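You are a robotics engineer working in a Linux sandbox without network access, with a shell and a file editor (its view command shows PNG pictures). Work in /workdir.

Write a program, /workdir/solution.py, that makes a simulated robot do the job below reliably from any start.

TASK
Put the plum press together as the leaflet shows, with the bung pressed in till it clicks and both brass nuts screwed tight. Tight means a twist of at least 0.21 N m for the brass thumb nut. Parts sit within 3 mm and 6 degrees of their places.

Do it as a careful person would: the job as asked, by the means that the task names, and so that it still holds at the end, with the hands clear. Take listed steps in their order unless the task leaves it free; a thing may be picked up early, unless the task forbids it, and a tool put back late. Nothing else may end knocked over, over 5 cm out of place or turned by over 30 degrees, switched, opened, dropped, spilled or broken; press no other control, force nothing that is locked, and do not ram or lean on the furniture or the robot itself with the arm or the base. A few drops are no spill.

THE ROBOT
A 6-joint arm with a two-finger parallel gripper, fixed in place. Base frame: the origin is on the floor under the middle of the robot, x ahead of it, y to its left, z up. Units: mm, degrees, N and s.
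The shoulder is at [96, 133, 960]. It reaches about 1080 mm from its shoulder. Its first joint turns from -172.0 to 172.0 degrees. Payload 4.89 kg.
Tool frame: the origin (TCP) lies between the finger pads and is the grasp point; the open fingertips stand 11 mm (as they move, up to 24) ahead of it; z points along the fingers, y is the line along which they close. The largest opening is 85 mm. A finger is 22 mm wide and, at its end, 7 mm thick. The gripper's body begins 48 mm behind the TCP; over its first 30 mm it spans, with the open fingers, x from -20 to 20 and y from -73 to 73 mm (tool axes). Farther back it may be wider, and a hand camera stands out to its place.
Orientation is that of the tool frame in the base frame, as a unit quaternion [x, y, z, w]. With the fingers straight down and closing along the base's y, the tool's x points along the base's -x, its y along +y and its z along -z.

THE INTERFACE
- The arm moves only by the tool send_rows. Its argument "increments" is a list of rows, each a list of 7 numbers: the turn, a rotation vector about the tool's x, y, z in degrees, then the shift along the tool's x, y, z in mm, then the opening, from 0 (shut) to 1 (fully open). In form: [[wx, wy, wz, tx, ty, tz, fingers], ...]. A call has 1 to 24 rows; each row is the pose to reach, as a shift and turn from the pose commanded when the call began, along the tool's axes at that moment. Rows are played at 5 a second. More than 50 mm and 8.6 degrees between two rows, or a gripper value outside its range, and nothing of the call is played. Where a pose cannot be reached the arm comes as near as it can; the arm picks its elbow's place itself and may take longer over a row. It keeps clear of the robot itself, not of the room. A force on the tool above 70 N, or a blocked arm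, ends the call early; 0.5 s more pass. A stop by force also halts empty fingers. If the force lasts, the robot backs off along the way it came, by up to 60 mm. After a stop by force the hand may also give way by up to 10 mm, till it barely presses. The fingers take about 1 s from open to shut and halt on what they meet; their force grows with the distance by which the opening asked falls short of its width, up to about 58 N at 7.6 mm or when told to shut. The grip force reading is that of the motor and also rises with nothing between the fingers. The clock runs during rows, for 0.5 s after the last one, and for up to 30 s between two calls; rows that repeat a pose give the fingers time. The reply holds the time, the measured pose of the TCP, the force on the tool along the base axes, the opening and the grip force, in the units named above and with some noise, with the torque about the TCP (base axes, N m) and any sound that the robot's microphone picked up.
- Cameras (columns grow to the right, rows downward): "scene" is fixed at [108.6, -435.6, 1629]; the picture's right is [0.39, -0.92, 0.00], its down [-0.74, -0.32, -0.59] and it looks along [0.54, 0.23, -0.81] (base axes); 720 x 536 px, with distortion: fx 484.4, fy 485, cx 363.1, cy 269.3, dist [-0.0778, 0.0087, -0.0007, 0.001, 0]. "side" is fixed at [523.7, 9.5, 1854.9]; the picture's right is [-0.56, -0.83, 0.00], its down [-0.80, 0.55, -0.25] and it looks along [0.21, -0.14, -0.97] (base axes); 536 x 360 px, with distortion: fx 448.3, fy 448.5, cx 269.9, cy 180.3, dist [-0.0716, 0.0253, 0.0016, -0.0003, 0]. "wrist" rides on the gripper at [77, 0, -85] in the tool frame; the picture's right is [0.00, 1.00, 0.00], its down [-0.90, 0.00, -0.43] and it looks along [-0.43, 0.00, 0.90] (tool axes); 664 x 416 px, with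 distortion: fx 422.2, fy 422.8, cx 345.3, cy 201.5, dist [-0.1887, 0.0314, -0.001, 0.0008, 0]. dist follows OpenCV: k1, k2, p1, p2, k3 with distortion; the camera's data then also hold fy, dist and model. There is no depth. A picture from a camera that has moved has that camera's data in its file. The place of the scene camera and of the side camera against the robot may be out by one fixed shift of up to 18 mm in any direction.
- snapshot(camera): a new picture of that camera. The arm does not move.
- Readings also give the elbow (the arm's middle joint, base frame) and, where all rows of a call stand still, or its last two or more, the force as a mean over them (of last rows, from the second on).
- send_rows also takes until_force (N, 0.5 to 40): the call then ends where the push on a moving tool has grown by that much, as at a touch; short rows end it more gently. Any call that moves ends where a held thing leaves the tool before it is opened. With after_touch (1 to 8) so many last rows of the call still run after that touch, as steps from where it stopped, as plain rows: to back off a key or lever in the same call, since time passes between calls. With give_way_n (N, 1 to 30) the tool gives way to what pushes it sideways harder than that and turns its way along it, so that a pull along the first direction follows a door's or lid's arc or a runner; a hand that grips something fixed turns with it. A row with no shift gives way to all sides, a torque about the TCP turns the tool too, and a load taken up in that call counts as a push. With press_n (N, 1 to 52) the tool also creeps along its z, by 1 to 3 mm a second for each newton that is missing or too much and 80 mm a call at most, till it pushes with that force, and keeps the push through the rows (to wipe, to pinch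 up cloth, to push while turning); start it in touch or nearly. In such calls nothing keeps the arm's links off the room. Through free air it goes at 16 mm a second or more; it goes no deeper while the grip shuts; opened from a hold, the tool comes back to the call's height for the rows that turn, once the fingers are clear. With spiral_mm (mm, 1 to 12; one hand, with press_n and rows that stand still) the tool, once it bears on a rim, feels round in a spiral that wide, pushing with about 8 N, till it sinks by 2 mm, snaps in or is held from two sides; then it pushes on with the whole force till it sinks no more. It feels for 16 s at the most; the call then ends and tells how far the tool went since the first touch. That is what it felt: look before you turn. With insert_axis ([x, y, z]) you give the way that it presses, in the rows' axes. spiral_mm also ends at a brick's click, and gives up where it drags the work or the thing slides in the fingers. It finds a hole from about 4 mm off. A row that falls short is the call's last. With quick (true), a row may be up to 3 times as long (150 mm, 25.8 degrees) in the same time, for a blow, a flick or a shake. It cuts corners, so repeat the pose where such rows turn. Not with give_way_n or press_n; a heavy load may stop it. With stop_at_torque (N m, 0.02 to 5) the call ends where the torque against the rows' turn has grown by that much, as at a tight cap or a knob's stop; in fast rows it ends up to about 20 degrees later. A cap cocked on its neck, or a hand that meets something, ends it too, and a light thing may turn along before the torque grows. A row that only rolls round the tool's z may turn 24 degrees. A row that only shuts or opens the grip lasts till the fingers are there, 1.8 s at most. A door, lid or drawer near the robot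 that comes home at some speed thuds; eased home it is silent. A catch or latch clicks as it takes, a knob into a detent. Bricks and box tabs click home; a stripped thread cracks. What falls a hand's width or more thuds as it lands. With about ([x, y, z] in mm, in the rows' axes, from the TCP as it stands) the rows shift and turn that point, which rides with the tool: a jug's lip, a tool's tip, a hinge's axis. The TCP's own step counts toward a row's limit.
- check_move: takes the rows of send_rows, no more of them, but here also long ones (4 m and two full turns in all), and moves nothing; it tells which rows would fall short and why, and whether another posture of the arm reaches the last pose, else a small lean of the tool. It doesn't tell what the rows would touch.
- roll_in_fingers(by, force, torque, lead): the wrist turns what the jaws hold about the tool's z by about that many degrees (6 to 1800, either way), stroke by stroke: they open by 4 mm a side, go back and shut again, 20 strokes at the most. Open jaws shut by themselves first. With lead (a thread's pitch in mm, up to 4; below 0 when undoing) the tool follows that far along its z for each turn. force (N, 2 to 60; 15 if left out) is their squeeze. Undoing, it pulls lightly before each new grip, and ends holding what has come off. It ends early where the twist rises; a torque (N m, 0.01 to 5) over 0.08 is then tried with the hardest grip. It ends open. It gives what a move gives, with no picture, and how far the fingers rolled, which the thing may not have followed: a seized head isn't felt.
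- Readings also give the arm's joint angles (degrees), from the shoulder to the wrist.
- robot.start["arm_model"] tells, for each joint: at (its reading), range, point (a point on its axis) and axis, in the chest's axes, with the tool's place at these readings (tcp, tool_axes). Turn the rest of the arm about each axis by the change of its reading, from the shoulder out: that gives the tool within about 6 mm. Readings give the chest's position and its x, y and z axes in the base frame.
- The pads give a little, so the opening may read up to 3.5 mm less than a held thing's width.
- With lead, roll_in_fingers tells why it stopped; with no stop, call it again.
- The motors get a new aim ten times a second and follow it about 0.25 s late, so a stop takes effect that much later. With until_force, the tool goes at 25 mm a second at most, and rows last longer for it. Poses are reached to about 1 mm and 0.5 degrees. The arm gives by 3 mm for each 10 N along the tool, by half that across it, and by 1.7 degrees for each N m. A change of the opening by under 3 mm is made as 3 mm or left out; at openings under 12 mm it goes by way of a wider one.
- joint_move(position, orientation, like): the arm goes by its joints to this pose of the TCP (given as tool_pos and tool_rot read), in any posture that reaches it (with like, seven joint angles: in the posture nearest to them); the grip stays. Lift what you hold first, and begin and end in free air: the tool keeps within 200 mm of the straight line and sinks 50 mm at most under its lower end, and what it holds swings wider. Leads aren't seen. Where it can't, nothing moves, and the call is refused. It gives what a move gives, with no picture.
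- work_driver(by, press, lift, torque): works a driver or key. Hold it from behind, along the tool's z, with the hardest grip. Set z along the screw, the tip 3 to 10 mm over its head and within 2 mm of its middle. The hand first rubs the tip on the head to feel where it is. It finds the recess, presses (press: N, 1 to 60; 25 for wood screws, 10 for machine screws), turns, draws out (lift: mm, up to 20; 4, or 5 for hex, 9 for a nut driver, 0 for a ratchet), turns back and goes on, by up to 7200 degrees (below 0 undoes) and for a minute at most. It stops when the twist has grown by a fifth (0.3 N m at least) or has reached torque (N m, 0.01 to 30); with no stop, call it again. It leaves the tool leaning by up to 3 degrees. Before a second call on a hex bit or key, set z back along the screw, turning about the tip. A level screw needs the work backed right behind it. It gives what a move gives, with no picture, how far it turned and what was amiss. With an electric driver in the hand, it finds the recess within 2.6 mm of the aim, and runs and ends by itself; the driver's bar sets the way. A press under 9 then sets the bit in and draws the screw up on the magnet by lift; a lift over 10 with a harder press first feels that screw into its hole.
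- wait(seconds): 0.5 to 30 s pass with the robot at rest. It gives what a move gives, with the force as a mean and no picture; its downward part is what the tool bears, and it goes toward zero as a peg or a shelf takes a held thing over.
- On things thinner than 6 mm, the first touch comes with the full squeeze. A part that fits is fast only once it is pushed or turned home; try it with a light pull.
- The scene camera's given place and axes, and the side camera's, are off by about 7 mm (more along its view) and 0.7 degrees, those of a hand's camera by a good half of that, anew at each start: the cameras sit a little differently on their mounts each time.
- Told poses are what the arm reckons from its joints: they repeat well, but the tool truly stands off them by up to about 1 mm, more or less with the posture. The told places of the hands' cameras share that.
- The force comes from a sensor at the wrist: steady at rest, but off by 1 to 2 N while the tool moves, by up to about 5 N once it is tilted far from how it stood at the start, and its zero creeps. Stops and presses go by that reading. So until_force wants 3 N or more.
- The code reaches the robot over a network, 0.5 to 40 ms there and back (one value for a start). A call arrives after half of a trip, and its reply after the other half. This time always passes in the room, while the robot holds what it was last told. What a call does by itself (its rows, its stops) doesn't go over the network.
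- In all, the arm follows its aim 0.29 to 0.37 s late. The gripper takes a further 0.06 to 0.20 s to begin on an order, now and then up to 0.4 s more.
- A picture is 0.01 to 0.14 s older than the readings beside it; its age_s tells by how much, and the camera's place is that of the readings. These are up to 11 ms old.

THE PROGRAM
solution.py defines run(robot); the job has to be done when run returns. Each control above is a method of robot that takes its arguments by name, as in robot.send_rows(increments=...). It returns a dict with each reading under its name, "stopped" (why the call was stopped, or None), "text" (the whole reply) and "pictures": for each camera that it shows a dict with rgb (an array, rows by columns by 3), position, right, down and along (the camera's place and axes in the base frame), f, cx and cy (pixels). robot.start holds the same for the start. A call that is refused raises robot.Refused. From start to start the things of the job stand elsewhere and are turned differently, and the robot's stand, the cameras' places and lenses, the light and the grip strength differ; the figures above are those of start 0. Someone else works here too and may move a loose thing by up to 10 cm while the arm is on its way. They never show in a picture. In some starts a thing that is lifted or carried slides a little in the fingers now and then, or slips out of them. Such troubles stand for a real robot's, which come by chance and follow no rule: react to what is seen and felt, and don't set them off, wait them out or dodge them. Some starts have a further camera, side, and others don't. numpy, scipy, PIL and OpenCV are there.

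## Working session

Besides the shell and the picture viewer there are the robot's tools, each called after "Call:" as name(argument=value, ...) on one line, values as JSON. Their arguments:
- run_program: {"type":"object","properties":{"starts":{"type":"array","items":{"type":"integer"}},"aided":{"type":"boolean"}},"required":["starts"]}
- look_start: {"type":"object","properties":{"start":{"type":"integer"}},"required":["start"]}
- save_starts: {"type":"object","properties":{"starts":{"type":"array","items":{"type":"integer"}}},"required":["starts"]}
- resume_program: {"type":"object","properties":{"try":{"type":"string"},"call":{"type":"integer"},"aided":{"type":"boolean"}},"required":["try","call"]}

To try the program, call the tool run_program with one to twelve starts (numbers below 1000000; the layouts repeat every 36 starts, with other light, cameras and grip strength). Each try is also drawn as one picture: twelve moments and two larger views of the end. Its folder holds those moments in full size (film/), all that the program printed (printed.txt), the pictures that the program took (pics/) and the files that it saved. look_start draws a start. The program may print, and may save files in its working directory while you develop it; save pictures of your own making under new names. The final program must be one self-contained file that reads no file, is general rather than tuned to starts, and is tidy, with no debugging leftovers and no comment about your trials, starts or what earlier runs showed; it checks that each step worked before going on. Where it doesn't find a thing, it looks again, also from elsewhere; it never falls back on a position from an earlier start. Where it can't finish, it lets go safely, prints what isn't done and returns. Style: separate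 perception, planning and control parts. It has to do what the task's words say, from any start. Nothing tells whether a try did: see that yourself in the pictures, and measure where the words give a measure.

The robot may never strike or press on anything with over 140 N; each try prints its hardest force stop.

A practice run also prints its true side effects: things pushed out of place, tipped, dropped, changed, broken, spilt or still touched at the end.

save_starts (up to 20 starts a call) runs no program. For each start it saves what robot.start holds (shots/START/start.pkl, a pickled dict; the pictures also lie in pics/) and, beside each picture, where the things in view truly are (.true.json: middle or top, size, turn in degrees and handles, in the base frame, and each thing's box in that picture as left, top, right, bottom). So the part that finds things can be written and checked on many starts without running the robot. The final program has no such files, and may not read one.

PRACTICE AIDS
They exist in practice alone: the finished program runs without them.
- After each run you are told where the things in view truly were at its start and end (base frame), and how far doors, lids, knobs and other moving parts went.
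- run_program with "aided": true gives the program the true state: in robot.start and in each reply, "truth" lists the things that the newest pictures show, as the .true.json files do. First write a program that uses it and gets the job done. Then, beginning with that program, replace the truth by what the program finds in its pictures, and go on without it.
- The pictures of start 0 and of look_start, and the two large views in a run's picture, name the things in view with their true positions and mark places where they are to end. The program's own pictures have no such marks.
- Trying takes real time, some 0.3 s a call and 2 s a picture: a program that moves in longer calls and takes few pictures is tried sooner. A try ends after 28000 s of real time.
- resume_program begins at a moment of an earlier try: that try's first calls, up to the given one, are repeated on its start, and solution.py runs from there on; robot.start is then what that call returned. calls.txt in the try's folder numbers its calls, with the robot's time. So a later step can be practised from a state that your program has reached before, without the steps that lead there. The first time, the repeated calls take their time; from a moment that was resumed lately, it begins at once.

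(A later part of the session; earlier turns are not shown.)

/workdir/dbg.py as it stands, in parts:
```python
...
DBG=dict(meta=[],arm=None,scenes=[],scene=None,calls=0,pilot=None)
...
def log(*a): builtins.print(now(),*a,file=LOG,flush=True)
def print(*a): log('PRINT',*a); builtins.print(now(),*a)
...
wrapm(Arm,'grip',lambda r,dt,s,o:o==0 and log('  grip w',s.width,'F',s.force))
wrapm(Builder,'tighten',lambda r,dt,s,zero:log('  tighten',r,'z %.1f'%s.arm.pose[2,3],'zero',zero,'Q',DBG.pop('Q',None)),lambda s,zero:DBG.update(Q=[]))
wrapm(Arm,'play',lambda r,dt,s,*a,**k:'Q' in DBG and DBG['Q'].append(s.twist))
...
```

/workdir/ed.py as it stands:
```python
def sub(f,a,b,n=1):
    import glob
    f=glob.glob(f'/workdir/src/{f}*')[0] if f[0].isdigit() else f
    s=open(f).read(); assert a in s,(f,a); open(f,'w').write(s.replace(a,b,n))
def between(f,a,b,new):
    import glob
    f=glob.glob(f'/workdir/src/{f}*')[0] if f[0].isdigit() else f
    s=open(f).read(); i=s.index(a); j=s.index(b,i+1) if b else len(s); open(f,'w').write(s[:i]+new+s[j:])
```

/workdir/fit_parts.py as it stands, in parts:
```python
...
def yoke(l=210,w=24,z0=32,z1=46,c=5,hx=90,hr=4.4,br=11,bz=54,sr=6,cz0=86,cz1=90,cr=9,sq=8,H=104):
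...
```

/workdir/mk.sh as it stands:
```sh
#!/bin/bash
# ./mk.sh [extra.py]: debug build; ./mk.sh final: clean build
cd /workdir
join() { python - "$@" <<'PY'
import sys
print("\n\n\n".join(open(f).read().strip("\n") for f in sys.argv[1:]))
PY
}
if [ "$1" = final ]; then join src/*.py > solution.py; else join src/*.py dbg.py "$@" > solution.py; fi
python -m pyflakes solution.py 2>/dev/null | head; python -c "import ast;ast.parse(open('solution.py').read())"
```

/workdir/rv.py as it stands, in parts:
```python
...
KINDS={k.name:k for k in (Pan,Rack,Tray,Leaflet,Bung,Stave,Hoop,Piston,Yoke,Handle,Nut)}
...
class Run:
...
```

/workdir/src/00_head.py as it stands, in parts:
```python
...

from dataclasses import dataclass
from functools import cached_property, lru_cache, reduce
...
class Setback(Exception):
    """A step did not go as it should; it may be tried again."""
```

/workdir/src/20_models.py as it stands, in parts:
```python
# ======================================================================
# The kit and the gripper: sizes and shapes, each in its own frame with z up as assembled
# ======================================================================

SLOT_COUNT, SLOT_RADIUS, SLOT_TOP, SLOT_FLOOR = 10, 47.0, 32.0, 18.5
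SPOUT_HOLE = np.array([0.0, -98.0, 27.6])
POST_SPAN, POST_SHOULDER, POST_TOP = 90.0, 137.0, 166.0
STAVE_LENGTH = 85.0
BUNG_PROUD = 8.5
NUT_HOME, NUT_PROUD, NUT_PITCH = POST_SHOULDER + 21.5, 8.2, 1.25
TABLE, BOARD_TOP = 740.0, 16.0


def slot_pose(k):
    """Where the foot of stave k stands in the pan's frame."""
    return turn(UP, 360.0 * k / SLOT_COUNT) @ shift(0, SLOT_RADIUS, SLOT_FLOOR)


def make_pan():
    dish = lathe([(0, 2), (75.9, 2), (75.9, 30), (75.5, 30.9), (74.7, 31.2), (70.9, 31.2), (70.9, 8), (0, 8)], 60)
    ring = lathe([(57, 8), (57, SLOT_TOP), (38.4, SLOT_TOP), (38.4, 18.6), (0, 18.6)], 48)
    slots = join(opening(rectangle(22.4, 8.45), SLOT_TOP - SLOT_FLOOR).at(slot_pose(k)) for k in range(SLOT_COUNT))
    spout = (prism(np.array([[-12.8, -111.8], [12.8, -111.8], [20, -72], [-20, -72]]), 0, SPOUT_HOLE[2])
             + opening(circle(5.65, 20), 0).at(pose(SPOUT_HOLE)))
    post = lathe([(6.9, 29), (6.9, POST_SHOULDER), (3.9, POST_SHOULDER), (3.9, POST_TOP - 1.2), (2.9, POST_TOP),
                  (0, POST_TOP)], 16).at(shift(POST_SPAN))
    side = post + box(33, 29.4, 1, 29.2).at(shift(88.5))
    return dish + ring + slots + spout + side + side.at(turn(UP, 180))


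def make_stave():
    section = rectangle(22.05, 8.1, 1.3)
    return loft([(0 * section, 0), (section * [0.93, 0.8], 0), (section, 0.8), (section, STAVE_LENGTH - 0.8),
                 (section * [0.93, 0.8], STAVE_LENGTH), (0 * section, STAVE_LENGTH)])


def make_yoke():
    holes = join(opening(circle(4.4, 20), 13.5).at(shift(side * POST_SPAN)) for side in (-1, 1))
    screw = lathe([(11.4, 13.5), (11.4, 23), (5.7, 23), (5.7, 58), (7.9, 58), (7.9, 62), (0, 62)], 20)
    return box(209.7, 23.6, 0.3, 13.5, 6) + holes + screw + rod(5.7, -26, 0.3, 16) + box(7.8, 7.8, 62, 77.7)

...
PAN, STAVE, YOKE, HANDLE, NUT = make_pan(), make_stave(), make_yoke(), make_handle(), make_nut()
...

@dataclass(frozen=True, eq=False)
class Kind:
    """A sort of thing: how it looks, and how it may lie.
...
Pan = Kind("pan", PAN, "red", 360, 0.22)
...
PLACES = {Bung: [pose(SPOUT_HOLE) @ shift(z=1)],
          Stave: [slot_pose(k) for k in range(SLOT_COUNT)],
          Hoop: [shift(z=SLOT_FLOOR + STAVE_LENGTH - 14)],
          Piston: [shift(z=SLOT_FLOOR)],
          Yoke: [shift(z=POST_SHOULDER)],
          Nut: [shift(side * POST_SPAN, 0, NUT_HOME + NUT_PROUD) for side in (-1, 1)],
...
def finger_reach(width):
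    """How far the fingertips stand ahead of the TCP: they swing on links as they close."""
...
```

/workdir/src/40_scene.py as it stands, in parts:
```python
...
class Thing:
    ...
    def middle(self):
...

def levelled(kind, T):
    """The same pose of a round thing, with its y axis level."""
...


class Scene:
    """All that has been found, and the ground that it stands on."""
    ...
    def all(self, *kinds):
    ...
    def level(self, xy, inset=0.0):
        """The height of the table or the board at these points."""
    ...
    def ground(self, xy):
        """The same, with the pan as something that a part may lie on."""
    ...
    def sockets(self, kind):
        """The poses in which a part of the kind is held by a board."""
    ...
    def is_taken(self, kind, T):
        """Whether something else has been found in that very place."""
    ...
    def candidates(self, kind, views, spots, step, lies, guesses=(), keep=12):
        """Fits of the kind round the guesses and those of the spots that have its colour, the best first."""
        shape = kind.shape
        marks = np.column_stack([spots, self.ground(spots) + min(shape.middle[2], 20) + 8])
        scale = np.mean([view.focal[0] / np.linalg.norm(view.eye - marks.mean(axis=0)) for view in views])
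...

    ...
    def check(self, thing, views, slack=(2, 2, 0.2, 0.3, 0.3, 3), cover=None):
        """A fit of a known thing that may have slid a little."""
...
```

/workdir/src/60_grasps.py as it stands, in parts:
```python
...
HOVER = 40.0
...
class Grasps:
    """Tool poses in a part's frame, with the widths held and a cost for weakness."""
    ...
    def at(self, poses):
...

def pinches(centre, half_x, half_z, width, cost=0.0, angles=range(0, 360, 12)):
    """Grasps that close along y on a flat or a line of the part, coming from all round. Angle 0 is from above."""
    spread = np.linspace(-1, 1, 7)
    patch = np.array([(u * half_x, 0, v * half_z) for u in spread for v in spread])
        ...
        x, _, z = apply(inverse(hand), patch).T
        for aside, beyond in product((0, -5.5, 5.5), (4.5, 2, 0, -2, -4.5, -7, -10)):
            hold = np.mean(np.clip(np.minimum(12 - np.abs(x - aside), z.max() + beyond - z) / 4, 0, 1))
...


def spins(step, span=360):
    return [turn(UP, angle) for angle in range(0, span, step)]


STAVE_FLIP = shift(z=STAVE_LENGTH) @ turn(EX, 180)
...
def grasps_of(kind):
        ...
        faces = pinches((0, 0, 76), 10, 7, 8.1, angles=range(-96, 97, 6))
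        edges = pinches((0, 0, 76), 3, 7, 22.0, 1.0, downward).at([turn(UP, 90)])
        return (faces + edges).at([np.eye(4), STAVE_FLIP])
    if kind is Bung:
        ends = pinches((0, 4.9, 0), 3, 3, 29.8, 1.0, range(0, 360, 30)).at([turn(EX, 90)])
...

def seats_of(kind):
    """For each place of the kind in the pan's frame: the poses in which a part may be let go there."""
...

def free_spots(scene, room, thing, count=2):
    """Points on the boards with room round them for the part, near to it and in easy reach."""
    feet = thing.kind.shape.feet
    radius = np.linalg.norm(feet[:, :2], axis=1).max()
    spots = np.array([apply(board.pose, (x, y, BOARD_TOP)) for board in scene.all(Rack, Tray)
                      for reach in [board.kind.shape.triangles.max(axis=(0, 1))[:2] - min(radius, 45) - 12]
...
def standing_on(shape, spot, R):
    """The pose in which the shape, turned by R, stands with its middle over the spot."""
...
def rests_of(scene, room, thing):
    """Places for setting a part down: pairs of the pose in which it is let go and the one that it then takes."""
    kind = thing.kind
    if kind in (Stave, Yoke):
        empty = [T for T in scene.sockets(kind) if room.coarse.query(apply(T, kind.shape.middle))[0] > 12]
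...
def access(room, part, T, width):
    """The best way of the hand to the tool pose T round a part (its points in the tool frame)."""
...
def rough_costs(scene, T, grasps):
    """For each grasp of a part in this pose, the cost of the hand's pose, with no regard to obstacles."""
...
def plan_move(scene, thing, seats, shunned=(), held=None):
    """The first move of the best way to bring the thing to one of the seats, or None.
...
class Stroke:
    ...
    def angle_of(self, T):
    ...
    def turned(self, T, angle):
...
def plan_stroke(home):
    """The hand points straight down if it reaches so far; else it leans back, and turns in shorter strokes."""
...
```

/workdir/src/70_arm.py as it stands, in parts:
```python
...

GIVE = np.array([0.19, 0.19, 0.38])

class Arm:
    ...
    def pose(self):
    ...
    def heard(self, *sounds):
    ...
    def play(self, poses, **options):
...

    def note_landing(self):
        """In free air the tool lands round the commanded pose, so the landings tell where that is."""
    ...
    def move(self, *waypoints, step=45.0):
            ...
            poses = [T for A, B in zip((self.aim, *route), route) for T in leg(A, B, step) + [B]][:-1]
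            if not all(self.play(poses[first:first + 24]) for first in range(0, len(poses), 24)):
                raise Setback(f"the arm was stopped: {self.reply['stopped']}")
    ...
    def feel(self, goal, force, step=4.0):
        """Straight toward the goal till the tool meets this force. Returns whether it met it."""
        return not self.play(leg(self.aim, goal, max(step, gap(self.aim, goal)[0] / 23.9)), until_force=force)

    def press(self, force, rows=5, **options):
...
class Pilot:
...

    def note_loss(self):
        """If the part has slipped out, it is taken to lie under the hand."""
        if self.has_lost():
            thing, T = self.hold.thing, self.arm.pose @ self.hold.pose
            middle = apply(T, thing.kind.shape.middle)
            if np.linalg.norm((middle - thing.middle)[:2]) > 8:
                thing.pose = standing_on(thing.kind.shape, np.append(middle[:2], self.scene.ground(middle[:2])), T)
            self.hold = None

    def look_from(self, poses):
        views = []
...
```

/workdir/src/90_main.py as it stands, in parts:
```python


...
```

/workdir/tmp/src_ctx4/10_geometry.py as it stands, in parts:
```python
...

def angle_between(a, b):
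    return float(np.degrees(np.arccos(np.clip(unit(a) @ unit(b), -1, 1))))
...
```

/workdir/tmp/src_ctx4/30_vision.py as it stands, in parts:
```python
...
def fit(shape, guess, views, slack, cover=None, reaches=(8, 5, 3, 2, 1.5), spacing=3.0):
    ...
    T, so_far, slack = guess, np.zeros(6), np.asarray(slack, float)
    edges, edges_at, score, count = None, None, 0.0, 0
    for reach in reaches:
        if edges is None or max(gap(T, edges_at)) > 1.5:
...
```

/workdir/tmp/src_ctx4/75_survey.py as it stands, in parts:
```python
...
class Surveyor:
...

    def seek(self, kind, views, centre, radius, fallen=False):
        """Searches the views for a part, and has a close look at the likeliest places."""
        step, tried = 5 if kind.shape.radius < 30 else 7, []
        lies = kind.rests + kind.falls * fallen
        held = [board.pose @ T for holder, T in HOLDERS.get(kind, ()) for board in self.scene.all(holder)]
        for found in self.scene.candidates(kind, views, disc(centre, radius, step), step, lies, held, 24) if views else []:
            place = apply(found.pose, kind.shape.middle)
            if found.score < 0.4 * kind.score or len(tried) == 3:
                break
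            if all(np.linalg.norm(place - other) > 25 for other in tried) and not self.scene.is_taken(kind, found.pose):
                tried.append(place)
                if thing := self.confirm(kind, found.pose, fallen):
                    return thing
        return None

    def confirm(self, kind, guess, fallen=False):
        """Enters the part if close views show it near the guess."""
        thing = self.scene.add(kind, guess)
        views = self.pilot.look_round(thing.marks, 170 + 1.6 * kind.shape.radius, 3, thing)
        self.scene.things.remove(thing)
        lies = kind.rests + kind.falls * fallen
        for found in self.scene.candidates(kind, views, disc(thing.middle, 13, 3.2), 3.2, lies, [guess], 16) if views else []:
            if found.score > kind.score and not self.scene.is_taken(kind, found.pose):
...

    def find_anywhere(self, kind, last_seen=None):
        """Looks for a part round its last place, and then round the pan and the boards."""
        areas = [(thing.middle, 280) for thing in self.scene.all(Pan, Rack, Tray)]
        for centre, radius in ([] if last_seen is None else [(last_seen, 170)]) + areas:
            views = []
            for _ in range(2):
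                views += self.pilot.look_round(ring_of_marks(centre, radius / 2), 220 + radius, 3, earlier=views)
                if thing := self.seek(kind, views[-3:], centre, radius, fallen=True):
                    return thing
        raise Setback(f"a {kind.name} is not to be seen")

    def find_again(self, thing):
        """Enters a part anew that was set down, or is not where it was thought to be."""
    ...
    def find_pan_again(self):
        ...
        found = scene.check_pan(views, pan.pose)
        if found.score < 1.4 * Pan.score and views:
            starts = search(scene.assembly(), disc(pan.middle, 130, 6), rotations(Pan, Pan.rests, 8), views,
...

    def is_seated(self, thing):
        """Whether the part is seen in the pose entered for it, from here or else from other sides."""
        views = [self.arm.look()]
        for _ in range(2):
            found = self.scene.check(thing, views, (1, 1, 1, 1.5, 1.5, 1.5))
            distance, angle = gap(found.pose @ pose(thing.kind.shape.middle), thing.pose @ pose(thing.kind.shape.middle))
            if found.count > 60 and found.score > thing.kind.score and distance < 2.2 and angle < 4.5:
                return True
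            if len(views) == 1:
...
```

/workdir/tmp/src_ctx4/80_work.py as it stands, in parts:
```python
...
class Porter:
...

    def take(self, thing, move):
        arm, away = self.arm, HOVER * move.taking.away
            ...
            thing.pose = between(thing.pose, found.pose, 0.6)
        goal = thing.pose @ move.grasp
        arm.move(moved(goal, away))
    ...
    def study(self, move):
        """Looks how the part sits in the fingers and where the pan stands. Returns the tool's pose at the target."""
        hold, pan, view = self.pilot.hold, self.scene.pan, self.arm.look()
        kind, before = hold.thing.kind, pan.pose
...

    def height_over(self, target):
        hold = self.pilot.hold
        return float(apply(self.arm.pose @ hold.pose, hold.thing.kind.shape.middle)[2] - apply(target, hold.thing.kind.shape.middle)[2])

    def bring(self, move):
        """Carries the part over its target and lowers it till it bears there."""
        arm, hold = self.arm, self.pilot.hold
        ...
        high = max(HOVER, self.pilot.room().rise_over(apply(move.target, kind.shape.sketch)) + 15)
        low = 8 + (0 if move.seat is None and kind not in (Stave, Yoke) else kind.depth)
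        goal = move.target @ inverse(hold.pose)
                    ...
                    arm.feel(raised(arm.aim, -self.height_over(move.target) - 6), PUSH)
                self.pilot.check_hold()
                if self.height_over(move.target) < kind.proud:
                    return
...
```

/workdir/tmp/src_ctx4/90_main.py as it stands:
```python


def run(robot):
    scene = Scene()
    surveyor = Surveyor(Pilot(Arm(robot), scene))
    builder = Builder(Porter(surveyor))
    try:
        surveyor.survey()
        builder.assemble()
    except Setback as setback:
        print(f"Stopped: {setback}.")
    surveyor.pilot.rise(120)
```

```bash
cd /workdir; cat > tmp/e2.py <<'E'
import sys; sys.path.insert(0,'/workdir')
from ed import *
sub('40','def levelled(kind, T):','''def agree(kind, A, B):
    """Whether two poses of a part are as good as the same."""
    distance, angle = gap(A @ pose(kind.shape.middle), B @ pose(kind.shape.middle))
    return distance < 2.2 and (angle if kind.period else angle_between(A[:3, 2], B[:3, 2])) < 4.5


def levelled(kind, T):''')
between('70','    def note_loss(self):','    def look_from','''    def note_loss(self):
        """If the part has slipped out, it is taken to lie under the hand."""
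        if self.has_lost():
            thing, T = self.hold.thing, self.arm.pose @ self.hold.pose
            under = apply(T, thing.kind.shape.middle)[:2]
            thing.pose, self.hold = standing_on(thing.kind.shape, np.append(under, self.scene.ground(under)), T), None

''')
between('75','    def seek(self','    def confirm(','''    def seek(self, kind, views, centre, radius, fallen=False):
        """Searches the views for a part, and has a close look at the likeliest places."""
        scene, step, tried = self.scene, 5 if kind.shape.radius < 30 else 7, []
        lies = kind.rests + kind.falls * fallen
        guesses = scene.sockets(kind) + [raised(scene.pan.pose @ T, kind.proud - 2.5) for T in PLACES[kind]] * fallen
        for found in scene.candidates(kind, views, disc(centre, radius, step), step, lies, guesses, 24):
            place = apply(found.pose, kind.shape.middle)
            if found.score < 0.4 * kind.score or len(tried) == 3:
                break
            if all(np.linalg.norm(place - other) > 25 for other in tried) and not scene.is_taken(kind, found.pose):
                tried.append(place)
                if thing := self.confirm(kind, found.pose, fallen):
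                    return thing
        return None

''')
sub('75','lies, [guess], 16) if views else []:','lies, [guess], 16):')
sub('40','''        shape = kind.shape
        marks = np''','''        if not views:
            return []
        shape = kind.shape
        marks = np''')
between('75','    def find_anywhere(','    def find_again(','''    def find_anywhere(self, kind, last_seen=None):
        """Looks for a part round its last place, and then round the pan and the boards."""
        areas = [(thing.middle, 280) for thing in self.scene.all(Pan, Rack, Tray)]
        for centre, radius in ([] if last_seen is None else [(last_seen, 230)]) + areas:
            views = []
            for _ in range(2):
                views += self.pilot.look_round(ring_of_marks(centre, 0.6 * radius), 220 + radius, 4, earlier=views)
                if thing := self.seek(kind, views[-4:], centre, radius, fallen=True):
                    return thing
        raise Setback(f"a {kind.name} is not to be seen")

''')
between('75','            distance, angle = gap(found.pose @ pose(thing.kind.shape.middle)','                return True','''            if found.count > 60 and found.score > thing.kind.score and agree(thing.kind, found.pose, thing.pose):
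''')
between('80','    def take(self','        goal = thing.pose @ move.grasp','''    def take(self, thing, move, just_seen):
        arm, away = self.arm, HOVER * move.taking.away
        self.pilot.travel(moved(thing.pose @ move.grasp, away), move.taking.opening)
        found = self.scene.check(thing, [arm.look()])
        if found.count > 40:
            shifted = np.linalg.norm(apply(found.pose, thing.kind.shape.middle) - thing.middle)
            if found.score > thing.kind.score and shifted < 3:
                thing.pose = between(thing.pose, found.pose, 0.6)
            elif not just_seen:
                raise Setback(f"the {thing.kind.name} is not where it was")
''')
sub('80','''        hold, pan, view = self.pilot.hold, self.scene.pan, self.arm.look()''','''        self.pilot.check_hold()
        hold, pan, view = self.pilot.hold, self.scene.pan, self.arm.look()''')
between('80','    def height_over(','    def bring(','''    def height_over(self, target):
        """How far the held part's middle is above where it is to be."""
        hold = self.pilot.hold
        return float(apply(self.arm.pose @ hold.pose - target, hold.thing.kind.shape.middle)[2])

''')
between('80','''

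# ======================================================================
# Control: the steps''',None,'''
    def put_aside(self):
        """Sets the held part down as it is: on a free spot, or else right below."""
        arm, hold = self.arm, self.pilot.hold
        for spot in free_spots(self.scene, self.pilot.room(), hold.thing, 4):
            with suppress(Setback):
                target = standing_on(hold.thing.kind.shape, spot, arm.pose @ hold.pose)
                self.pilot.travel(raised(target @ inverse(hold.pose), HOVER))
                break
        arm.feel(raised(arm.aim, TABLE - arm.aim[2, 3]), TOUCH)
        arm.ease()
        hold.thing.pose, self.pilot.hold = arm.pose @ hold.pose, None
        arm.grip(hold.width + 10)
        self.pilot.rise(HOVER)
''')
open('/workdir/src/85_steps.py','w').write('''# ======================================================================
# Control: the steps of the leaflet
# ======================================================================

STEPS = (Bung, Stave, Hoop, Piston, Yoke, Nut, Handle)
ATTEMPTS = 14
NUT_GRIP, NUT_CLEAR, NUT_TWIST, NUT_TURNS = 24.0, 38.0, 0.45, 11


class Builder:
    """Puts the press together."""

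    def __init__(self, porter):
        self.porter, self.surveyor, self.pilot = porter, porter.surveyor, porter.pilot
        self.arm, self.scene = porter.arm, porter.scene
        self.to_do = list(STEPS)

    def assemble(self):
        while self.to_do:
            kind = self.to_do[0]
            places = seats_of(kind)
            while places:
                thing, place = self.install(kind, places)
                thing.fitted = True
                places.pop(place)
                if kind is Nut:
                    self.screw_down(thing)
            self.to_do.pop(0)

    def install(self, kind, places):
        """Brings a part of the kind to one of the places. Returns the part and the number of its place."""
        shunned, thing, seen = [], None, None
        for _ in range(ATTEMPTS):
            try:
                if thing and not self.pilot.hold:
                    thing = seen = self.surveyor.find_again(thing)
                seats = [self.scene.pan.pose @ T for place in places for T in place]
                seat = next((k for k, T in enumerate(seats) if seen and agree(kind, seen.pose, T)), None)
                if seat is None:
                    thing, move = self.next_move(kind, seats, shunned)
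                    seat = self.carry_out(thing, move, shunned, thing is seen)
                if seat is not None:
                    return thing, seat // len(places[0])
            except Setback as setback:
                print(f"Setback: {setback}.")
                self.pilot.note_loss()
            seen = None
        raise Setback(f"the {kind.name} could not be put in its place")

    def next_move(self, kind, seats, shunned):
        """The part to move and its move: the held one, else one that has fallen, else the farthest."""
        if hold := self.pilot.hold:
            if move := plan_move(self.scene, hold.thing, seats, held=(inverse(hold.pose), hold.width)):
                return hold.thing, move
            self.porter.put_aside()
            raise Setback(f"the {kind.name} has to be taken anew")
        loose = sorted((thing for thing in self.scene.all(kind) if not thing.fitted),
                       key=lambda thing: (10 < tilt_of(thing.pose) < 170, np.linalg.norm(thing.middle - SHOULDER)))
        for thing in reversed(loose):
            if move := plan_move(self.scene, thing, seats, shunned):
                return thing, move
        return loose[-1], None

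    def carry_out(self, thing, move, shunned, just_seen):
        """Makes the move. Returns the number of the seat if the part is then seen in it."""
        if move is None:
            raise Setback(f"there is no way to move the {thing.kind.name}")
        if not self.pilot.hold:
            shunned.append(thing.pose @ move.grasp)
            self.porter.take(thing, move, just_seen)
        self.porter.bring(move)
        if thing.kind is Bung and move.seat is not None:
            self.press_bung(move)
        self.porter.let_go(move)
        return move.seat if move.seat is not None and self.surveyor.is_seated(thing) else None

    def press_bung(self, move):
        """Presses the held bung harder and harder till it clicks."""
        for force in (10, 20, 26, 32, 38, 45, 52):
            self.arm.press(force)
            if self.arm.heard("snap", "click"):
                return
            if force == 20 and self.porter.height_over(move.target) > BUNG_PROUD - 1.5:
                break
        self.pilot.rise(HOVER)
        raise Setback("the bung did not click")

    def screw_down(self, nut):
        """Screws the nut tight, and sees that it has come down on the yoke."""
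        for _ in range(3):
            home = np.append(nut.middle[:2], self.scene.pan.pose[2, 3] + NUT_HOME)
            try:
                self.turn_home(nut, plan_stroke(home))
            except Setback as setback:
                print(f"Setback: {setback}.")
                self.arm.grip(NUT_CLEAR)
                self.pilot.rise(HOVER)
            else:
                nut.pose = pose(home, nut.pose[:3, :3])
                self.pilot.rise(HOVER)
                if self.surveyor.is_seated(nut):
                    return
            self.surveyor.find_pan_again()
            self.surveyor.measure_height(nut)
        raise Setback("a nut could not be screwed tight")

    def turn_home(self, nut, stroke):
        """Turns the nut stroke by stroke, following its thread, till it is tight."""
        arm, start = self.arm, -stroke.span / 2

        def tool(angle):
            return stroke.tool(max(height - NUT_PITCH * (angle - start) / 360, -0.5), angle)

        height = nut.middle[2] - stroke.home[2]
        self.pilot.travel(within_reach(raised(tool(start), HOVER)), NUT_CLEAR)
        arm.move(raised(tool(start), 25))
        if arm.feel(tool(start), TOUCH):
            raise Setback("the fingers do not get round the nut")
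        for _ in range(int(NUT_TURNS * 360 / stroke.span)):
            zero = arm.twist
            arm.grip(NUT_GRIP)
            poses = [tool(angle) for angle in steps(start, -start, 8 if height < 2.6 else stroke.fast_step)]
            tight = not arm.play_all(poses, stop_at_torque=0.15) and self.tighten(stroke, zero)
            angle = stroke.angle_of(arm.aim)
            height = max(height - NUT_PITCH * (angle - start) / 360, -0.5)
            arm.grip(NUT_CLEAR)
            if tight:
                return
            arm.play_all([stroke.tool(height, back) for back in steps(angle, start, stroke.fast_step)])
        raise Setback("the nut does not get tight")

    def tighten(self, stroke, zero):
        """Turns on in small steps with the hardest grip. Returns whether the twist rose to that of a tight nut."""
        arm = self.arm
        arm.grip(0)
        for _ in range(14):
            arm.play([stroke.turned(arm.aim, 2)] * 2)
            if arm.twist - zero > NUT_TWIST:
                arm.rest()
                if arm.twist - zero > NUT_TWIST - 0.08:
                    return True
        return False

    def withdraw(self):
        """Leaves nothing in the hand, and takes it clear of the work."""
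        self.pilot.note_loss()
        with suppress(Setback):
            if self.pilot.hold:
                self.porter.put_aside()
            self.pilot.rise(120)
''')
sub('00','from dataclasses','from contextlib import suppress\nfrom dataclasses')
sub('10','def angle_between(a, b):','''def steps(start, end, longest):
    """Even steps from start (left out) to end."""
    return np.linspace(start, end, int(abs(end - start) / longest) + 2)[1:]


def angle_between(a, b):''')
sub('70','    def note_landing(self):','''    def play_all(self, poses, **options):
        return all(self.play(poses[first:first + MAX_ROWS], **options) for first in range(0, len(poses), MAX_ROWS))

    def note_landing(self):''')
sub('70','if not all(self.play(poses[first:first + 24]) for first in range(0, len(poses), 24)):','if not self.play_all(poses):')
sub('70','GIVE = np.array([0.19, 0.19, 0.38])','MAX_ROWS = 24\nGIVE = np.array([0.19, 0.19, 0.38])')
sub('70','gap(self.aim, goal)[0] / 23.9)), until_force=force)','gap(self.aim, goal)[0] / (MAX_ROWS - 0.1))), until_force=force)')
sub('75','    def is_seated(self, thing):','''    def look_at(self, thing):
        return self.pilot.look_round(thing.marks, 170 + 1.6 * thing.kind.shape.radius, 3, thing)

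    def measure_height(self, nut):
        """Enters how far down its post a nut has come."""
        home = np.append(nut.middle[:2], self.scene.pan.pose[2, 3] + NUT_HOME)
        if views := self.look_at(nut):
            trials = (fit(NUT, raised(pose(home), height), views, (1, 1, 2, 0, 0, 0)) for height in steps(-3, 9, 3))
            nut.pose = max(trials, key=lambda found: found.merit).pose

    def is_seated(self, thing):''')
sub('75','''        views = self.pilot.look_round(thing.marks, 170 + 1.6 * kind.shape.radius, 3, thing)
''','''        views = self.look_at(thing)
''')
between('75','''        views = [self.arm.look()]
        for _ in range(2):''',None,'''        def confirms(views):
            found = self.scene.check(thing, views, (1, 1, 1, 1.5, 1.5, 1.5))
            return found.count > 60 and found.score > thing.kind.score and agree(thing.kind, found.pose, thing.pose)

        return confirms([self.arm.look()]) or confirms(self.look_at(thing))
''')
sub('30','''    edges, edges_at, score, count = None, None, 0.0, 0
    for reach in reaches:''','''    edges, edges_at, score, count = None, None, 0.0, 0
    for reach in reaches if views else ():''')
sub('75','if found.score < 1.4 * Pan.score and views:','if views and found.score < 1.4 * Pan.score:')
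open('/workdir/src/90_main.py','w').write('''def run(robot):
    surveyor = Surveyor(Pilot(Arm(robot), Scene()))
    builder = Builder(Porter(surveyor))
    try:
        surveyor.survey()
        builder.assemble()
    except Setback as setback:
        print(f"Stopped: {setback}. Not done: {', '.join(kind.name for kind in builder.to_do)}.")
    builder.withdraw()
''')
sub('/workdir/dbg.py',"lambda r,dt,s,zero:log('  tighten'","lambda r,dt,s,st,zero:log('  tighten',st.span")
sub('/workdir/dbg.py',"lambda s,zero:DBG.update(Q=[])","lambda s,st,zero:DBG.update(Q=[])")
E
python tmp/e2.py; ./mk.sh; awk 'length>120{print FILENAME": "FNR": "length}' src/*.py
```

```text
src/20_models.py: 102: 121
src/30_vision.py: 73: 128
src/30_vision.py: 182: 125
src/30_vision.py: 309: 122
src/40_scene.py: 73: 121
src/40_scene.py: 162: 123
src/50_reach.py: 41: 122
src/55_room.py: 37: 123
src/55_room.py: 47: 123
src/55_room.py: 71: 121
src/55_room.py: 77: 122
src/55_room.py: 85: 127
src/55_room.py: 86: 124
src/60_grasps.py: 221: 125
src/60_grasps.py: 231: 123
src/60_grasps.py: 237: 123
src/60_grasps.py: 238: 126
src/70_arm.py: 80: 122
src/75_survey.py: 39: 121
src/75_survey.py: 81: 128
```

```bash
cd /workdir; export OMP_NUM_THREADS=1; cat > tmp/fall.py <<'E'
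import sys; sys.path.insert(0,'/workdir')
from rv import *
def lean(T): return round(angle_between(T[:3,2],-UP))
LIE={Nut:[turn(EY,180),turn(EY,90)],Bung:[turn(EY,180),turn(EY,94.5)],Stave:[turn(EX,90),turn(EY,90)],Piston:[turn(EY,111)],Yoke:[turn(EX,94.5)],Hoop:[turn(EY,180)],Handle:[turn(EX,90)]}
rng=np.random.default_rng(1)
for st in map(int,sys.argv[2:]):
  r=Run(17,st)
  for kind in [KINDS[k] for k in sys.argv[1].split(',')]:
    n=next(c for c,m in r.meta.items() if m['hold'] and m['things'][m['hold'][0]][0]==kind.name)
    if kind is Stave: n=[c for c,m in r.meta.items() if m['hold'] and m['things'][m['hold'][0]][0]==kind.name][6]
    for R in LIE[kind]*2:
        sc=r.scene(n); t=sc.things[r.hold(n)[0]]; room=Room(o for o in sc.things if o is not t)
        while True:
            xy=(sc.pan.middle+rng.uniform(-300,300,3))[:2]
            if not 450<np.linalg.norm(xy-SHOULDER[:2])<880: continue
            T=standing_on(kind.shape,np.append(xy,sc.level(xy)),turn(UP,rng.uniform(0,360))@R); P=apply(T,kind.shape.sketch)
            if np.ptp(sc.level(P[:,:2]))==0 and room.coarse.query(P[P[:,2]>sc.level(xy)+7])[0].min(initial=99)>6: break
        t.pose=T; d=room.coarse.query(P+[0,0,12])[0].min(); out=[]
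        seats=[sc.pan.pose@T for p in seats_of(kind) for T in p if kind is not Stave or not any(o.fitted and np.linalg.norm(o.middle-apply(sc.pan.pose@T,STAVE.middle))<5 for o in sc.things)]
        for k in range(4):
            t.pose=levelled(kind,t.pose); t0=time.time(); m=plan_move(sc,t,seats); dt=time.time()-t0
            if m is None: out.append('NO PLAN %.0fs'%dt); break
            g=grasps_of(kind); gc=g.costs[np.argmin(np.abs(g.tools-m.grasp).sum((1,2)))]
            out.append(f'w{m.width:.0f} g{gc:.1f} {lean(t.pose@m.grasp)}/{lean(m.target@m.grasp)} a{m.taking.cost:.1f}/{m.leaving.cost:.1f} {dt:.0f}s'); t.pose=m.outcome
            if m.seat is not None: break
        print(st,kind.name,'t%.0f'%tilt_of(T),np.round(T[:3,3]),'d%.0f'%d,' > '.join(out),flush=True)
import resource; print(resource.getrusage(0).ru_maxrss//1024)
E
(timeout 550 python tmp/fall.py nut,bung,handle 3 9 > tmp/f1.txt 2>&1 &); timeout 550 python tmp/fall.py stave,piston,yoke,hoop 3 9 > tmp/f2.txt 2>&1; cat tmp/f1.txt tmp/f2.txt
```

```text
Traceback (most recent call last):
  File "/workdir/tmp/fall.py", line 9, in <module>
    n=next(c for c,m in r.meta.items() if m['hold'] and m['things'][m['hold'][0]][0]==kind.name)
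StopIteration
3 stave t90 [ 563. -181.  744.] d40 NO PLAN 0s
3 stave t90 [ 692. -415.  751.] d23 NO PLAN 0s
3 stave t90 [ 754. -119.  744.] d13 NO PLAN 0s
3 stave t90 [ 904. -100.  767.] d12 w8 g0.7 42/48 a0.5/0.0 1s
3 piston t111 [ 681. -604.  779.] d21 w22 g0.6 53/60 a1.0/0.0 1s > w22 g0.0 0/0 a0.0/0.0 0s
3 piston t111 [ 479. -172.  779.] d15 w22 g0.4 51/60 a0.2/0.0 2s > w22 g0.0 0/0 a0.0/0.0 0s
3 yoke t94 [501.   7. 753.] d114 w8 g0.8 46/48 a0.8/0.0 0s
3 yoke t94 [552. -59. 753.] d58 w8 g0.8 46/48 a0.8/0.0 0s
3 hoop t180 [ 675. -464.  757.] d20 NO PLAN 1s
3 hoop t180 [592.  10. 757.] d54 NO PLAN 1s
9 stave t90 [571. -95. 744.] d60 NO PLAN 0s
9 stave t90 [ 519. -255.  751.] d24 w8 g0.6 60/30 a0.5/0.0 1s
9 stave t90 [ 545. -239.  744.] d10 NO PLAN 0s
9 stave t90 [ 467. -575.  767.] d12 w8 g0.6 60/30 a0.5/0.0 1s
9 piston t111 [658. -77. 779.] d41 w22 g0.4 51/60 a0.0/0.0 2s > w22 g0.0 0/0 a0.0/0.0 1s
9 piston t111 [ 456. -555.  795.] d13 w22 g0.6 53/60 a1.0/0.0 2s > w22 g0.0 0/0 a0.0/0.0 1s
9 yoke t94 [ 937. -146.  769.] d12 w8 g2.5 35/60 a0.4/0.0 0s > w8 g0.0 0/0 a0.0/0.0 0s
9 yoke t94 [561. -64. 753.] d75 w8 g0.8 46/48 a0.8/0.0 0s
9 hoop t180 [ 727. -446.  757.] d23 NO PLAN 1s
9 hoop t180 [ 898. -217.  773.] d12 NO PLAN 1s
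117
```

```bash
cd /workdir; export OMP_NUM_THREADS=1; cat > tmp/e3.py <<'E'
import sys; sys.path.insert(0,'/workdir')
from ed import *
between('60','def pinches(','    spread =','''def pinches(centre, half_x, half_z, width, cost=0.0, angles=range(0, 360, 12), asides=(0, -5.5, 5.5),
            depths=(4.5, 2, 0, -2, -4.5, -7, -10)):
    """Grasps that close along y on a flat or a line of the part, coming from all round. Angle 0 is from above."""
''')
sub('60','product((0, -5.5, 5.5), (4.5, 2, 0, -2, -4.5, -7, -10))','product(asides, depths)')
sub('60','edges = pinches((0, 0, 76), 3, 7, 22.0, 1.0, downward).at([turn(UP, 90)])\n        return (faces + edges).at(',
 'edges = pinches((0, 0, 76), 3, 7, 22.0, 1.0, downward, (0, -9, 9), np.arange(2, -9, -1))\n        return (faces + edges.at([turn(UP, 90)])).at(')
E
python tmp/e3.py; (timeout 550 python tmp/fall.py nut,bung 3 9 5 > tmp/f1.txt 2>&1 &); timeout 550 python tmp/fall.py stave 3 9 5 4 > tmp/f2.txt 2>&1; sleep 45; cat tmp/f1.txt tmp/f2.txt
```

```text
Traceback (most recent call last):
  File "/workdir/tmp/fall.py", line 9, in <module>
    n=next(c for c,m in r.meta.items() if m['hold'] and m['things'][m['hold'][0]][0]==kind.name)
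StopIteration
3 stave t90 [ 563. -181.  744.] d40 NO PLAN 0s
3 stave t90 [ 692. -415.  751.] d23 NO PLAN 0s
3 stave t90 [ 754. -119.  744.] d13 NO PLAN 0s
3 stave t90 [ 904. -100.  767.] d12 w8 g0.7 42/48 a0.5/0.0 1s
9 stave t90 [ 605. -394.  744.] d27 NO PLAN 0s
9 stave t90 [ 488. -181.  751.] d90 w8 g0.6 60/30 a0.5/0.0 1s
9 stave t90 [493.  -7. 744.] d199 NO PLAN 0s
9 stave t90 [ 557. -471.  767.] d12 w8 g1.2 48/42 a0.5/0.0 1s
5 stave t90 [776. 191. 744.] d46 NO PLAN 0s
5 stave t90 [ 680. -398.  751.] d47 w8 g0.7 48/42 a0.4/0.0 0s
5 stave t90 [532.  84. 744.] d65 NO PLAN 0s
5 stave t90 [638. 222. 751.] d137 w8 g0.7 48/42 a0.4/0.0 1s
4 stave t90 [511. 141. 744.] d181 NO PLAN 0s
4 stave t90 [583. -17. 751.] d68 w8 g0.6 60/30 a0.5/0.0 1s
4 stave t90 [521. 104. 744.] d191 NO PLAN 0s
4 stave t90 [ 793. -310.  751.] d16 NO PLAN 1s
109
```

```bash
cd /workdir; export OMP_NUM_THREADS=1; cat > tmp/t.py <<'E'
import sys; sys.path.insert(0,'/workdir')
from rv import *
r=Run(17,4); n=[c for c,m in r.meta.items() if m['hold'] and m['things'][m['hold'][0]][0]=='stave'][6]
sc=r.scene(n); t=sc.things[r.hold(n)[0]]; t.pose=standing_on(STAVE,np.array([521,104,740.]),turn(EX,90))
room=Room(o for o in sc.things if o is not t); rests=rests_of(sc,room,t); g=grasps_of(Stave)
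print(len(rests),len(g.costs))
c0=rough_costs(sc,t.pose,g); 
ang=np.round(np.degrees(np.arccos(np.clip(-g.tools[:,2,2],-1,1))))
print('take',np.unique(ang[np.isfinite(c0)],return_counts=True))
c=np.array([rough_costs(sc,x[0],g) for x in rests]); print('rest',np.unique(ang[np.isfinite(c.min(0)+c0)],return_counts=True))
for i in np.flatnonzero(np.isfinite(c.min(0)+c0))[::4]:
    part=apply(inverse(g.tools[i]),STAVE.cloud); k=c[:,i].argmin()
    print(ang[i],g.costs[i].round(1),access(room,part,t.pose@g.tools[i],22).cost,access(room,part,rests[k][0]@g.tools[i],22).cost)
E
python tmp/t.py | head -30; sed -i "s/    n=next(c for c,m in r.meta.items() if m\['hold'\] and m\['things'\]\[m\['hold'\]\[0\]\]\[0\]==kind.name)/    n=next((c for c,m in r.meta.items() if m['hold'] and m['things'][m['hold'][0]][0]==kind.name),None)\n    if n is None: continue/" tmp/fall.py
```

```text
16 4592
take (array([ 24.,  72.,  84.,  96., 108., 156.]), array([ 4,  8, 20, 20,  8,  4]))
rest (array([ 24., 156.]), array([4, 4]))
24.0 3.4 inf 0.0
156.0 3.4 inf 0.0
```

```bash
cd /workdir; export OMP_NUM_THREADS=1; cat > tmp/e3.py <<'E'
import sys; sys.path.insert(0,'/workdir')
from ed import *
between('60','def pinches(','    spread =','''def pinches(centre, half_x, half_z, width, cost=0.0, angles=range(0, 360, 12)):
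    """Grasps that close along y on a flat or a line of the part, coming from all round. Angle 0 is from above."""
''')
sub('60','product(asides, depths)','product((0, -5.5, 5.5), (4.5, 2, 0, -2, -4.5, -7, -10))')
sub('60','edges = pinches((0, 0, 76), 3, 7, 22.0, 1.0, downward, (0, -9, 9), np.arange(2, -9, -1))\n        return (faces + edges.at([turn(UP, 90)])).at(',
 'edges = pinches((0, 0, 76), 3, 7, 22.0, 1.0, downward) + corner_pinches((-3, 0, 76), 22.0, 2.0).at(spins(180))\n        return (faces + edges.at([turn(UP, 90)])).at(')
sub('60','def spins(step','''def corner_pinches(corner, width, cost):
    """Slanting grasps with the pads' corners at this point, for a part that lies with its -x side on the ground."""
    tools = np.array([pose(corner) @ turn(EY, angle + 180) @ shift(-11, 0, -finger_reach(width)) @ S
                      for angle in (42, 48, 54, 60, 66) for S in spins(180)])
    return Grasps(tools, np.full(len(tools), width), np.full(len(tools), cost))


def spins(step''')
E
python tmp/e3.py; (timeout 550 python tmp/fall.py nut,bung 3 9 5 > tmp/f1.txt 2>&1 &); timeout 550 python tmp/fall.py stave 3 9 5 4 > tmp/f2.txt 2>&1; sleep 100; cat tmp/f1.txt tmp/f2.txt
```

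```text
3 bung t180 [ 596. -335.  760.] d15 NO PLAN 0s
3 bung t94 [ 680. -514.  749.] d36 w16 g0.1 5/4 a0.0/0.0 4s > w16 g0.4 65/30 a0.7/0.2 1s
3 bung t180 [ 567. -139.  760.] d75 NO PLAN 14s
3 bung t94 [ 729. -422.  749.] d34 w16 g0.0 5/5 a0.0/0.0 3s > w16 g0.4 65/30 a0.7/0.2 1s
9 nut t180 [ 728. -533.  748.] d22 w28 g2.3 45/45 a0.5/0.1 1s > w28 g0.0 45/45 a0.0/0.0 0s
9 nut t90 [786. -53. 754.] d11 w28 g2.0 45/45 a1.0/0.1 4s > w28 g0.0 0/0 a0.0/0.0 1s
9 nut t180 [ 694. -566.  748.] d26 w28 g2.3 45/45 a0.4/0.1 1s > w28 g0.0 45/45 a0.0/0.0 0s
9 nut t90 [ 774. -447.  754.] d56 w28 g0.1 45/45 a0.0/0.1 1s
9 bung t180 [ 828. -130.  776.] d11 NO PLAN 1s
9 bung t94 [712. -63. 749.] d58 w16 g1.2 54/40 a0.2/0.2 3s
9 bung t180 [ 643. -412.  760.] d30 NO PLAN 3s
9 bung t94 [ 660. -601.  749.] d22 w16 g0.2 5/6 a0.0/0.0 3s > w16 g0.4 65/30 a0.7/0.2 1s
5 nut t180 [824. -10. 764.] d12 w28 g2.3 45/45 a0.4/0.1 5s > w28 g0.0 45/45 a0.0/0.0 1s
5 nut t90 [768.  84. 770.] d16 w28 g0.0 45/45 a0.0/0.0 1s
5 nut t180 [507. 195. 748.] d241 w28 g2.3 45/45 a0.4/0.1 3s > w28 g0.0 45/45 a0.0/0.1 1s
5 nut t90 [ 808. -325.  754.] d57 w28 g0.0 0/0 a0.0/0.0 1s > w28 g0.0 45/45 a0.0/0.0 1s
5 bung t180 [ 825. -184.  760.] d57 NO PLAN 3s
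5 bung t94 [ 457. -285.  765.] d12 w16 g0.1 4/4 a0.0/0.0 3s > w16 g0.4 65/30 a0.7/0.2 1s
5 bung t180 [577. -57. 760.] d32 NO PLAN 5s
5 bung t94 [ 808. -103.  749.] d11 w16 g0.5 5/5 a0.5/0.0 12s > w16 g0.4 65/30 a1.4/0.2 2s
139
3 stave t90 [ 563. -181.  744.] d40 w22 g2.0 42/48 a0.6/0.0 1s
3 stave t90 [ 692. -415.  751.] d23 NO PLAN 0s
3 stave t90 [ 754. -119.  744.] d13 w22 g2.0 30/60 a0.8/0.0 0s
3 stave t90 [ 904. -100.  767.] d12 w8 g0.7 42/48 a0.5/0.0 1s
9 stave t90 [ 605. -394.  744.] d27 NO PLAN 1s
9 stave t90 [ 488. -181.  751.] d90 w8 g0.6 60/30 a0.5/0.0 1s
9 stave t90 [493.  -7. 744.] d199 NO PLAN 0s
9 stave t90 [ 557. -471.  767.] d12 w8 g1.2 48/42 a0.5/0.0 1s
5 stave t90 [776. 191. 744.] d46 w22 g2.0 30/60 a0.5/0.0 0s
5 stave t90 [ 680. -398.  751.] d47 w8 g0.7 48/42 a0.4/0.0 0s
5 stave t90 [532.  84. 744.] d65 w22 g2.0 36/54 a0.5/0.0 0s
5 stave t90 [638. 222. 751.] d137 w8 g0.7 48/42 a0.4/0.0 1s
4 stave t90 [511. 141. 744.] d181 w22 g2.0 42/48 a0.6/1.0 1s > w8 g0.1 0/0 a0.0/0.0 0s
4 stave t90 [583. -17. 751.] d68 w8 g0.6 60/30 a0.5/0.0 1s
4 stave t90 [521. 104. 744.] d191 w22 g2.0 42/48 a0.6/1.0 2s > w8 g0.1 0/0 a0.0/0.0 0s
4 stave t90 [ 793. -310.  751.] d16 NO PLAN 1s
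109
```

```bash
cd /workdir; export OMP_NUM_THREADS=1; cat > tmp/e3.py <<'E'
import sys; sys.path.insert(0,'/workdir')
from ed import *
sub('60','''    feet = thing.kind.shape.feet
    radius = np.linalg.norm(feet[:, :2], axis=1).max()
''','''    radius = thing.kind.shape.radius
''')
between('60','    kind = thing.kind\n    if kind in (Stave, Yoke):','@dataclass\nclass Access','''    kind, level = thing.kind, (np.eye(4),) * 2
    ways = {Bung: [(turn(EY, 94.5) @ S,) * 2 for S in spins(90)],
            Stave: [(turn(EX, roll),) * 2 for roll in (90, -90)],
            Yoke: [],
            Nut: [level, (turn(EY, 180),) * 2] + [(turn(EY, 90) @ S,) * 2 for S in spins(60)],
            Handle: [(turn(EX, roll),) * 2 for roll in range(0, 360, 90)]
            + [(turn(EX, roll + lean), turn(EX, roll)) for roll in (0, 180) for lean in (-44, 44)]}
    empty = [T for T in scene.sockets(kind) if kind is not Bung and room.coarse.query(apply(T, kind.shape.middle))[0] > 12]
    return ([(T @ L,) * 2 for T in empty for L in likenesses(kind)]
            + [tuple(standing_on(kind.shape, spot, S @ R) for R in way)
               for spot in free_spots(scene, room, thing) for S in spins(30) for way in ways.get(kind, [level])])


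''')
between('60','def seats_of(kind):','def free_spots','''def likenesses(kind):
    """Turns that bring a part onto itself."""
    flips = [np.eye(4)] + {Stave: [STAVE_FLIP], Handle: [turn(EX, 180)]}.get(kind, [])
    return [S @ F for S in spins(kind.period or (6 if kind is Hoop else 15)) for F in flips]


def seats_of(kind):
    """For each place of the kind in the pan's frame: the poses in which a part may be let go there."""
    return [[T @ L for L in likenesses(kind)] for T in PLACES[kind]]


''')
sub('80','low = 8 + (0 if move.seat is None and kind not in (Stave, Yoke) else kind.depth)','''socketed = any(np.linalg.norm(apply(move.target - T, kind.shape.middle)) < 2 for T in self.scene.sockets(kind))
        low = 8 + (kind.depth if socketed or move.seat is not None else 0)''')
E
python tmp/e3.py; timeout 550 python tmp/fall.py stave 3 9 4 2>&1; ./mk.sh
```

```text
3 stave t90 [ 563. -181.  744.] d40 w22 g2.0 42/48 a0.6/0.0 1s
3 stave t90 [ 692. -415.  751.] d23 NO PLAN 1s
3 stave t90 [ 754. -119.  744.] d13 w22 g2.0 30/60 a0.8/0.0 0s
3 stave t90 [ 904. -100.  767.] d12 w8 g0.7 42/48 a0.5/0.0 1s
9 stave t90 [ 605. -394.  744.] d27 w22 g2.2 6/6 a0.4/0.4 13s > w22 g2.0 48/42 a0.6/0.0 1s > w8 g0.1 18/18 a0.0/0.0 0s
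9 stave t90 [ 488. -181.  751.] d90 w8 g0.6 60/30 a0.5/0.0 2s
9 stave t90 [493.  -7. 744.] d199 w22 g2.2 6/6 a0.4/0.4 18s > w22 g2.0 48/42 a0.6/0.0 1s > w8 g0.1 18/18 a0.0/0.0 0s
9 stave t90 [ 557. -471.  767.] d12 w8 g1.2 48/42 a0.5/0.0 2s
4 stave t90 [ 462. -133.  744.] d21 NO PLAN 3s
4 stave t90 [618. 143. 751.] d57 w8 g1.0 42/48 a0.0/0.0 2s > w8 g0.1 0/0 a0.0/0.0 0s
4 stave t90 [ 684. -257.  744.] d26 w22 g2.0 42/48 a0.6/1.0 1s > w8 g0.1 0/0 a0.0/0.0 0s
4 stave t90 [580. 209. 751.] d115 w8 g0.6 60/30 a0.5/0.0 1s
112
```

```bash
cd /workdir; export OMP_NUM_THREADS=1; cat > tmp/e3.py <<'E'
import sys; sys.path.insert(0,'/workdir')
from ed import *
between('60','    if kind is Stave:\n        faces','    if kind is Bung:','''    if kind is Stave:
        across = (-105, -90, -75, 75, 90, 105)
        faces = pinches((0, 0, 76), 10, 7, 8.1, 0.0, range(-96, 97, 6)) + pinches((0, 0, 50), 10, 7, 8.1, 1.0, across)
        edges = (pinches((0, 0, 76), 3, 7, 22.0, 1.0, downward) + pinches((0, 0, 50), 3, 7, 22.0, 1.0, across)
                 + corner_pinches((-3, 0, 76), 22.0, 2.0).at(spins(180)))
        return (faces + edges.at([turn(UP, 90)])).at([np.eye(4), STAVE_FLIP])
''')
sub('60','Stave: [(turn(EX, roll),) * 2 for roll in (90, -90)],','Stave: [(turn(EX, 90) @ S,) * 2 for S in spins(90)],')
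E
python tmp/e3.py; timeout 550 python tmp/fall.py stave 3 4 2>&1; ./mk.sh
```

```text
3 stave t90 [ 563. -181.  744.] d40 w22 g2.0 42/48 a0.6/0.0 1s
3 stave t90 [ 692. -415.  751.] d23 w8 g0.2 0/0 a0.1/0.1 11s > w8 g0.7 42/48 a0.5/0.0 2s
3 stave t90 [ 754. -119.  744.] d13 w22 g2.0 30/60 a0.8/0.0 1s
3 stave t90 [ 904. -100.  767.] d12 w8 g0.7 42/48 a0.5/0.0 1s
4 stave t90 [587. -44. 744.] d41 w22 g2.0 42/48 a0.6/1.0 2s > w8 g0.1 0/0 a0.0/0.0 0s
4 stave t90 [666. 135. 751.] d19 w8 g0.6 60/30 a0.5/0.0 2s
4 stave t90 [ 462. -133.  744.] d21 NO PLAN 4s
4 stave t90 [618. 143. 751.] d57 w8 g1.0 42/48 a0.0/0.0 3s > w8 g0.1 0/0 a0.0/0.0 0s
125
```

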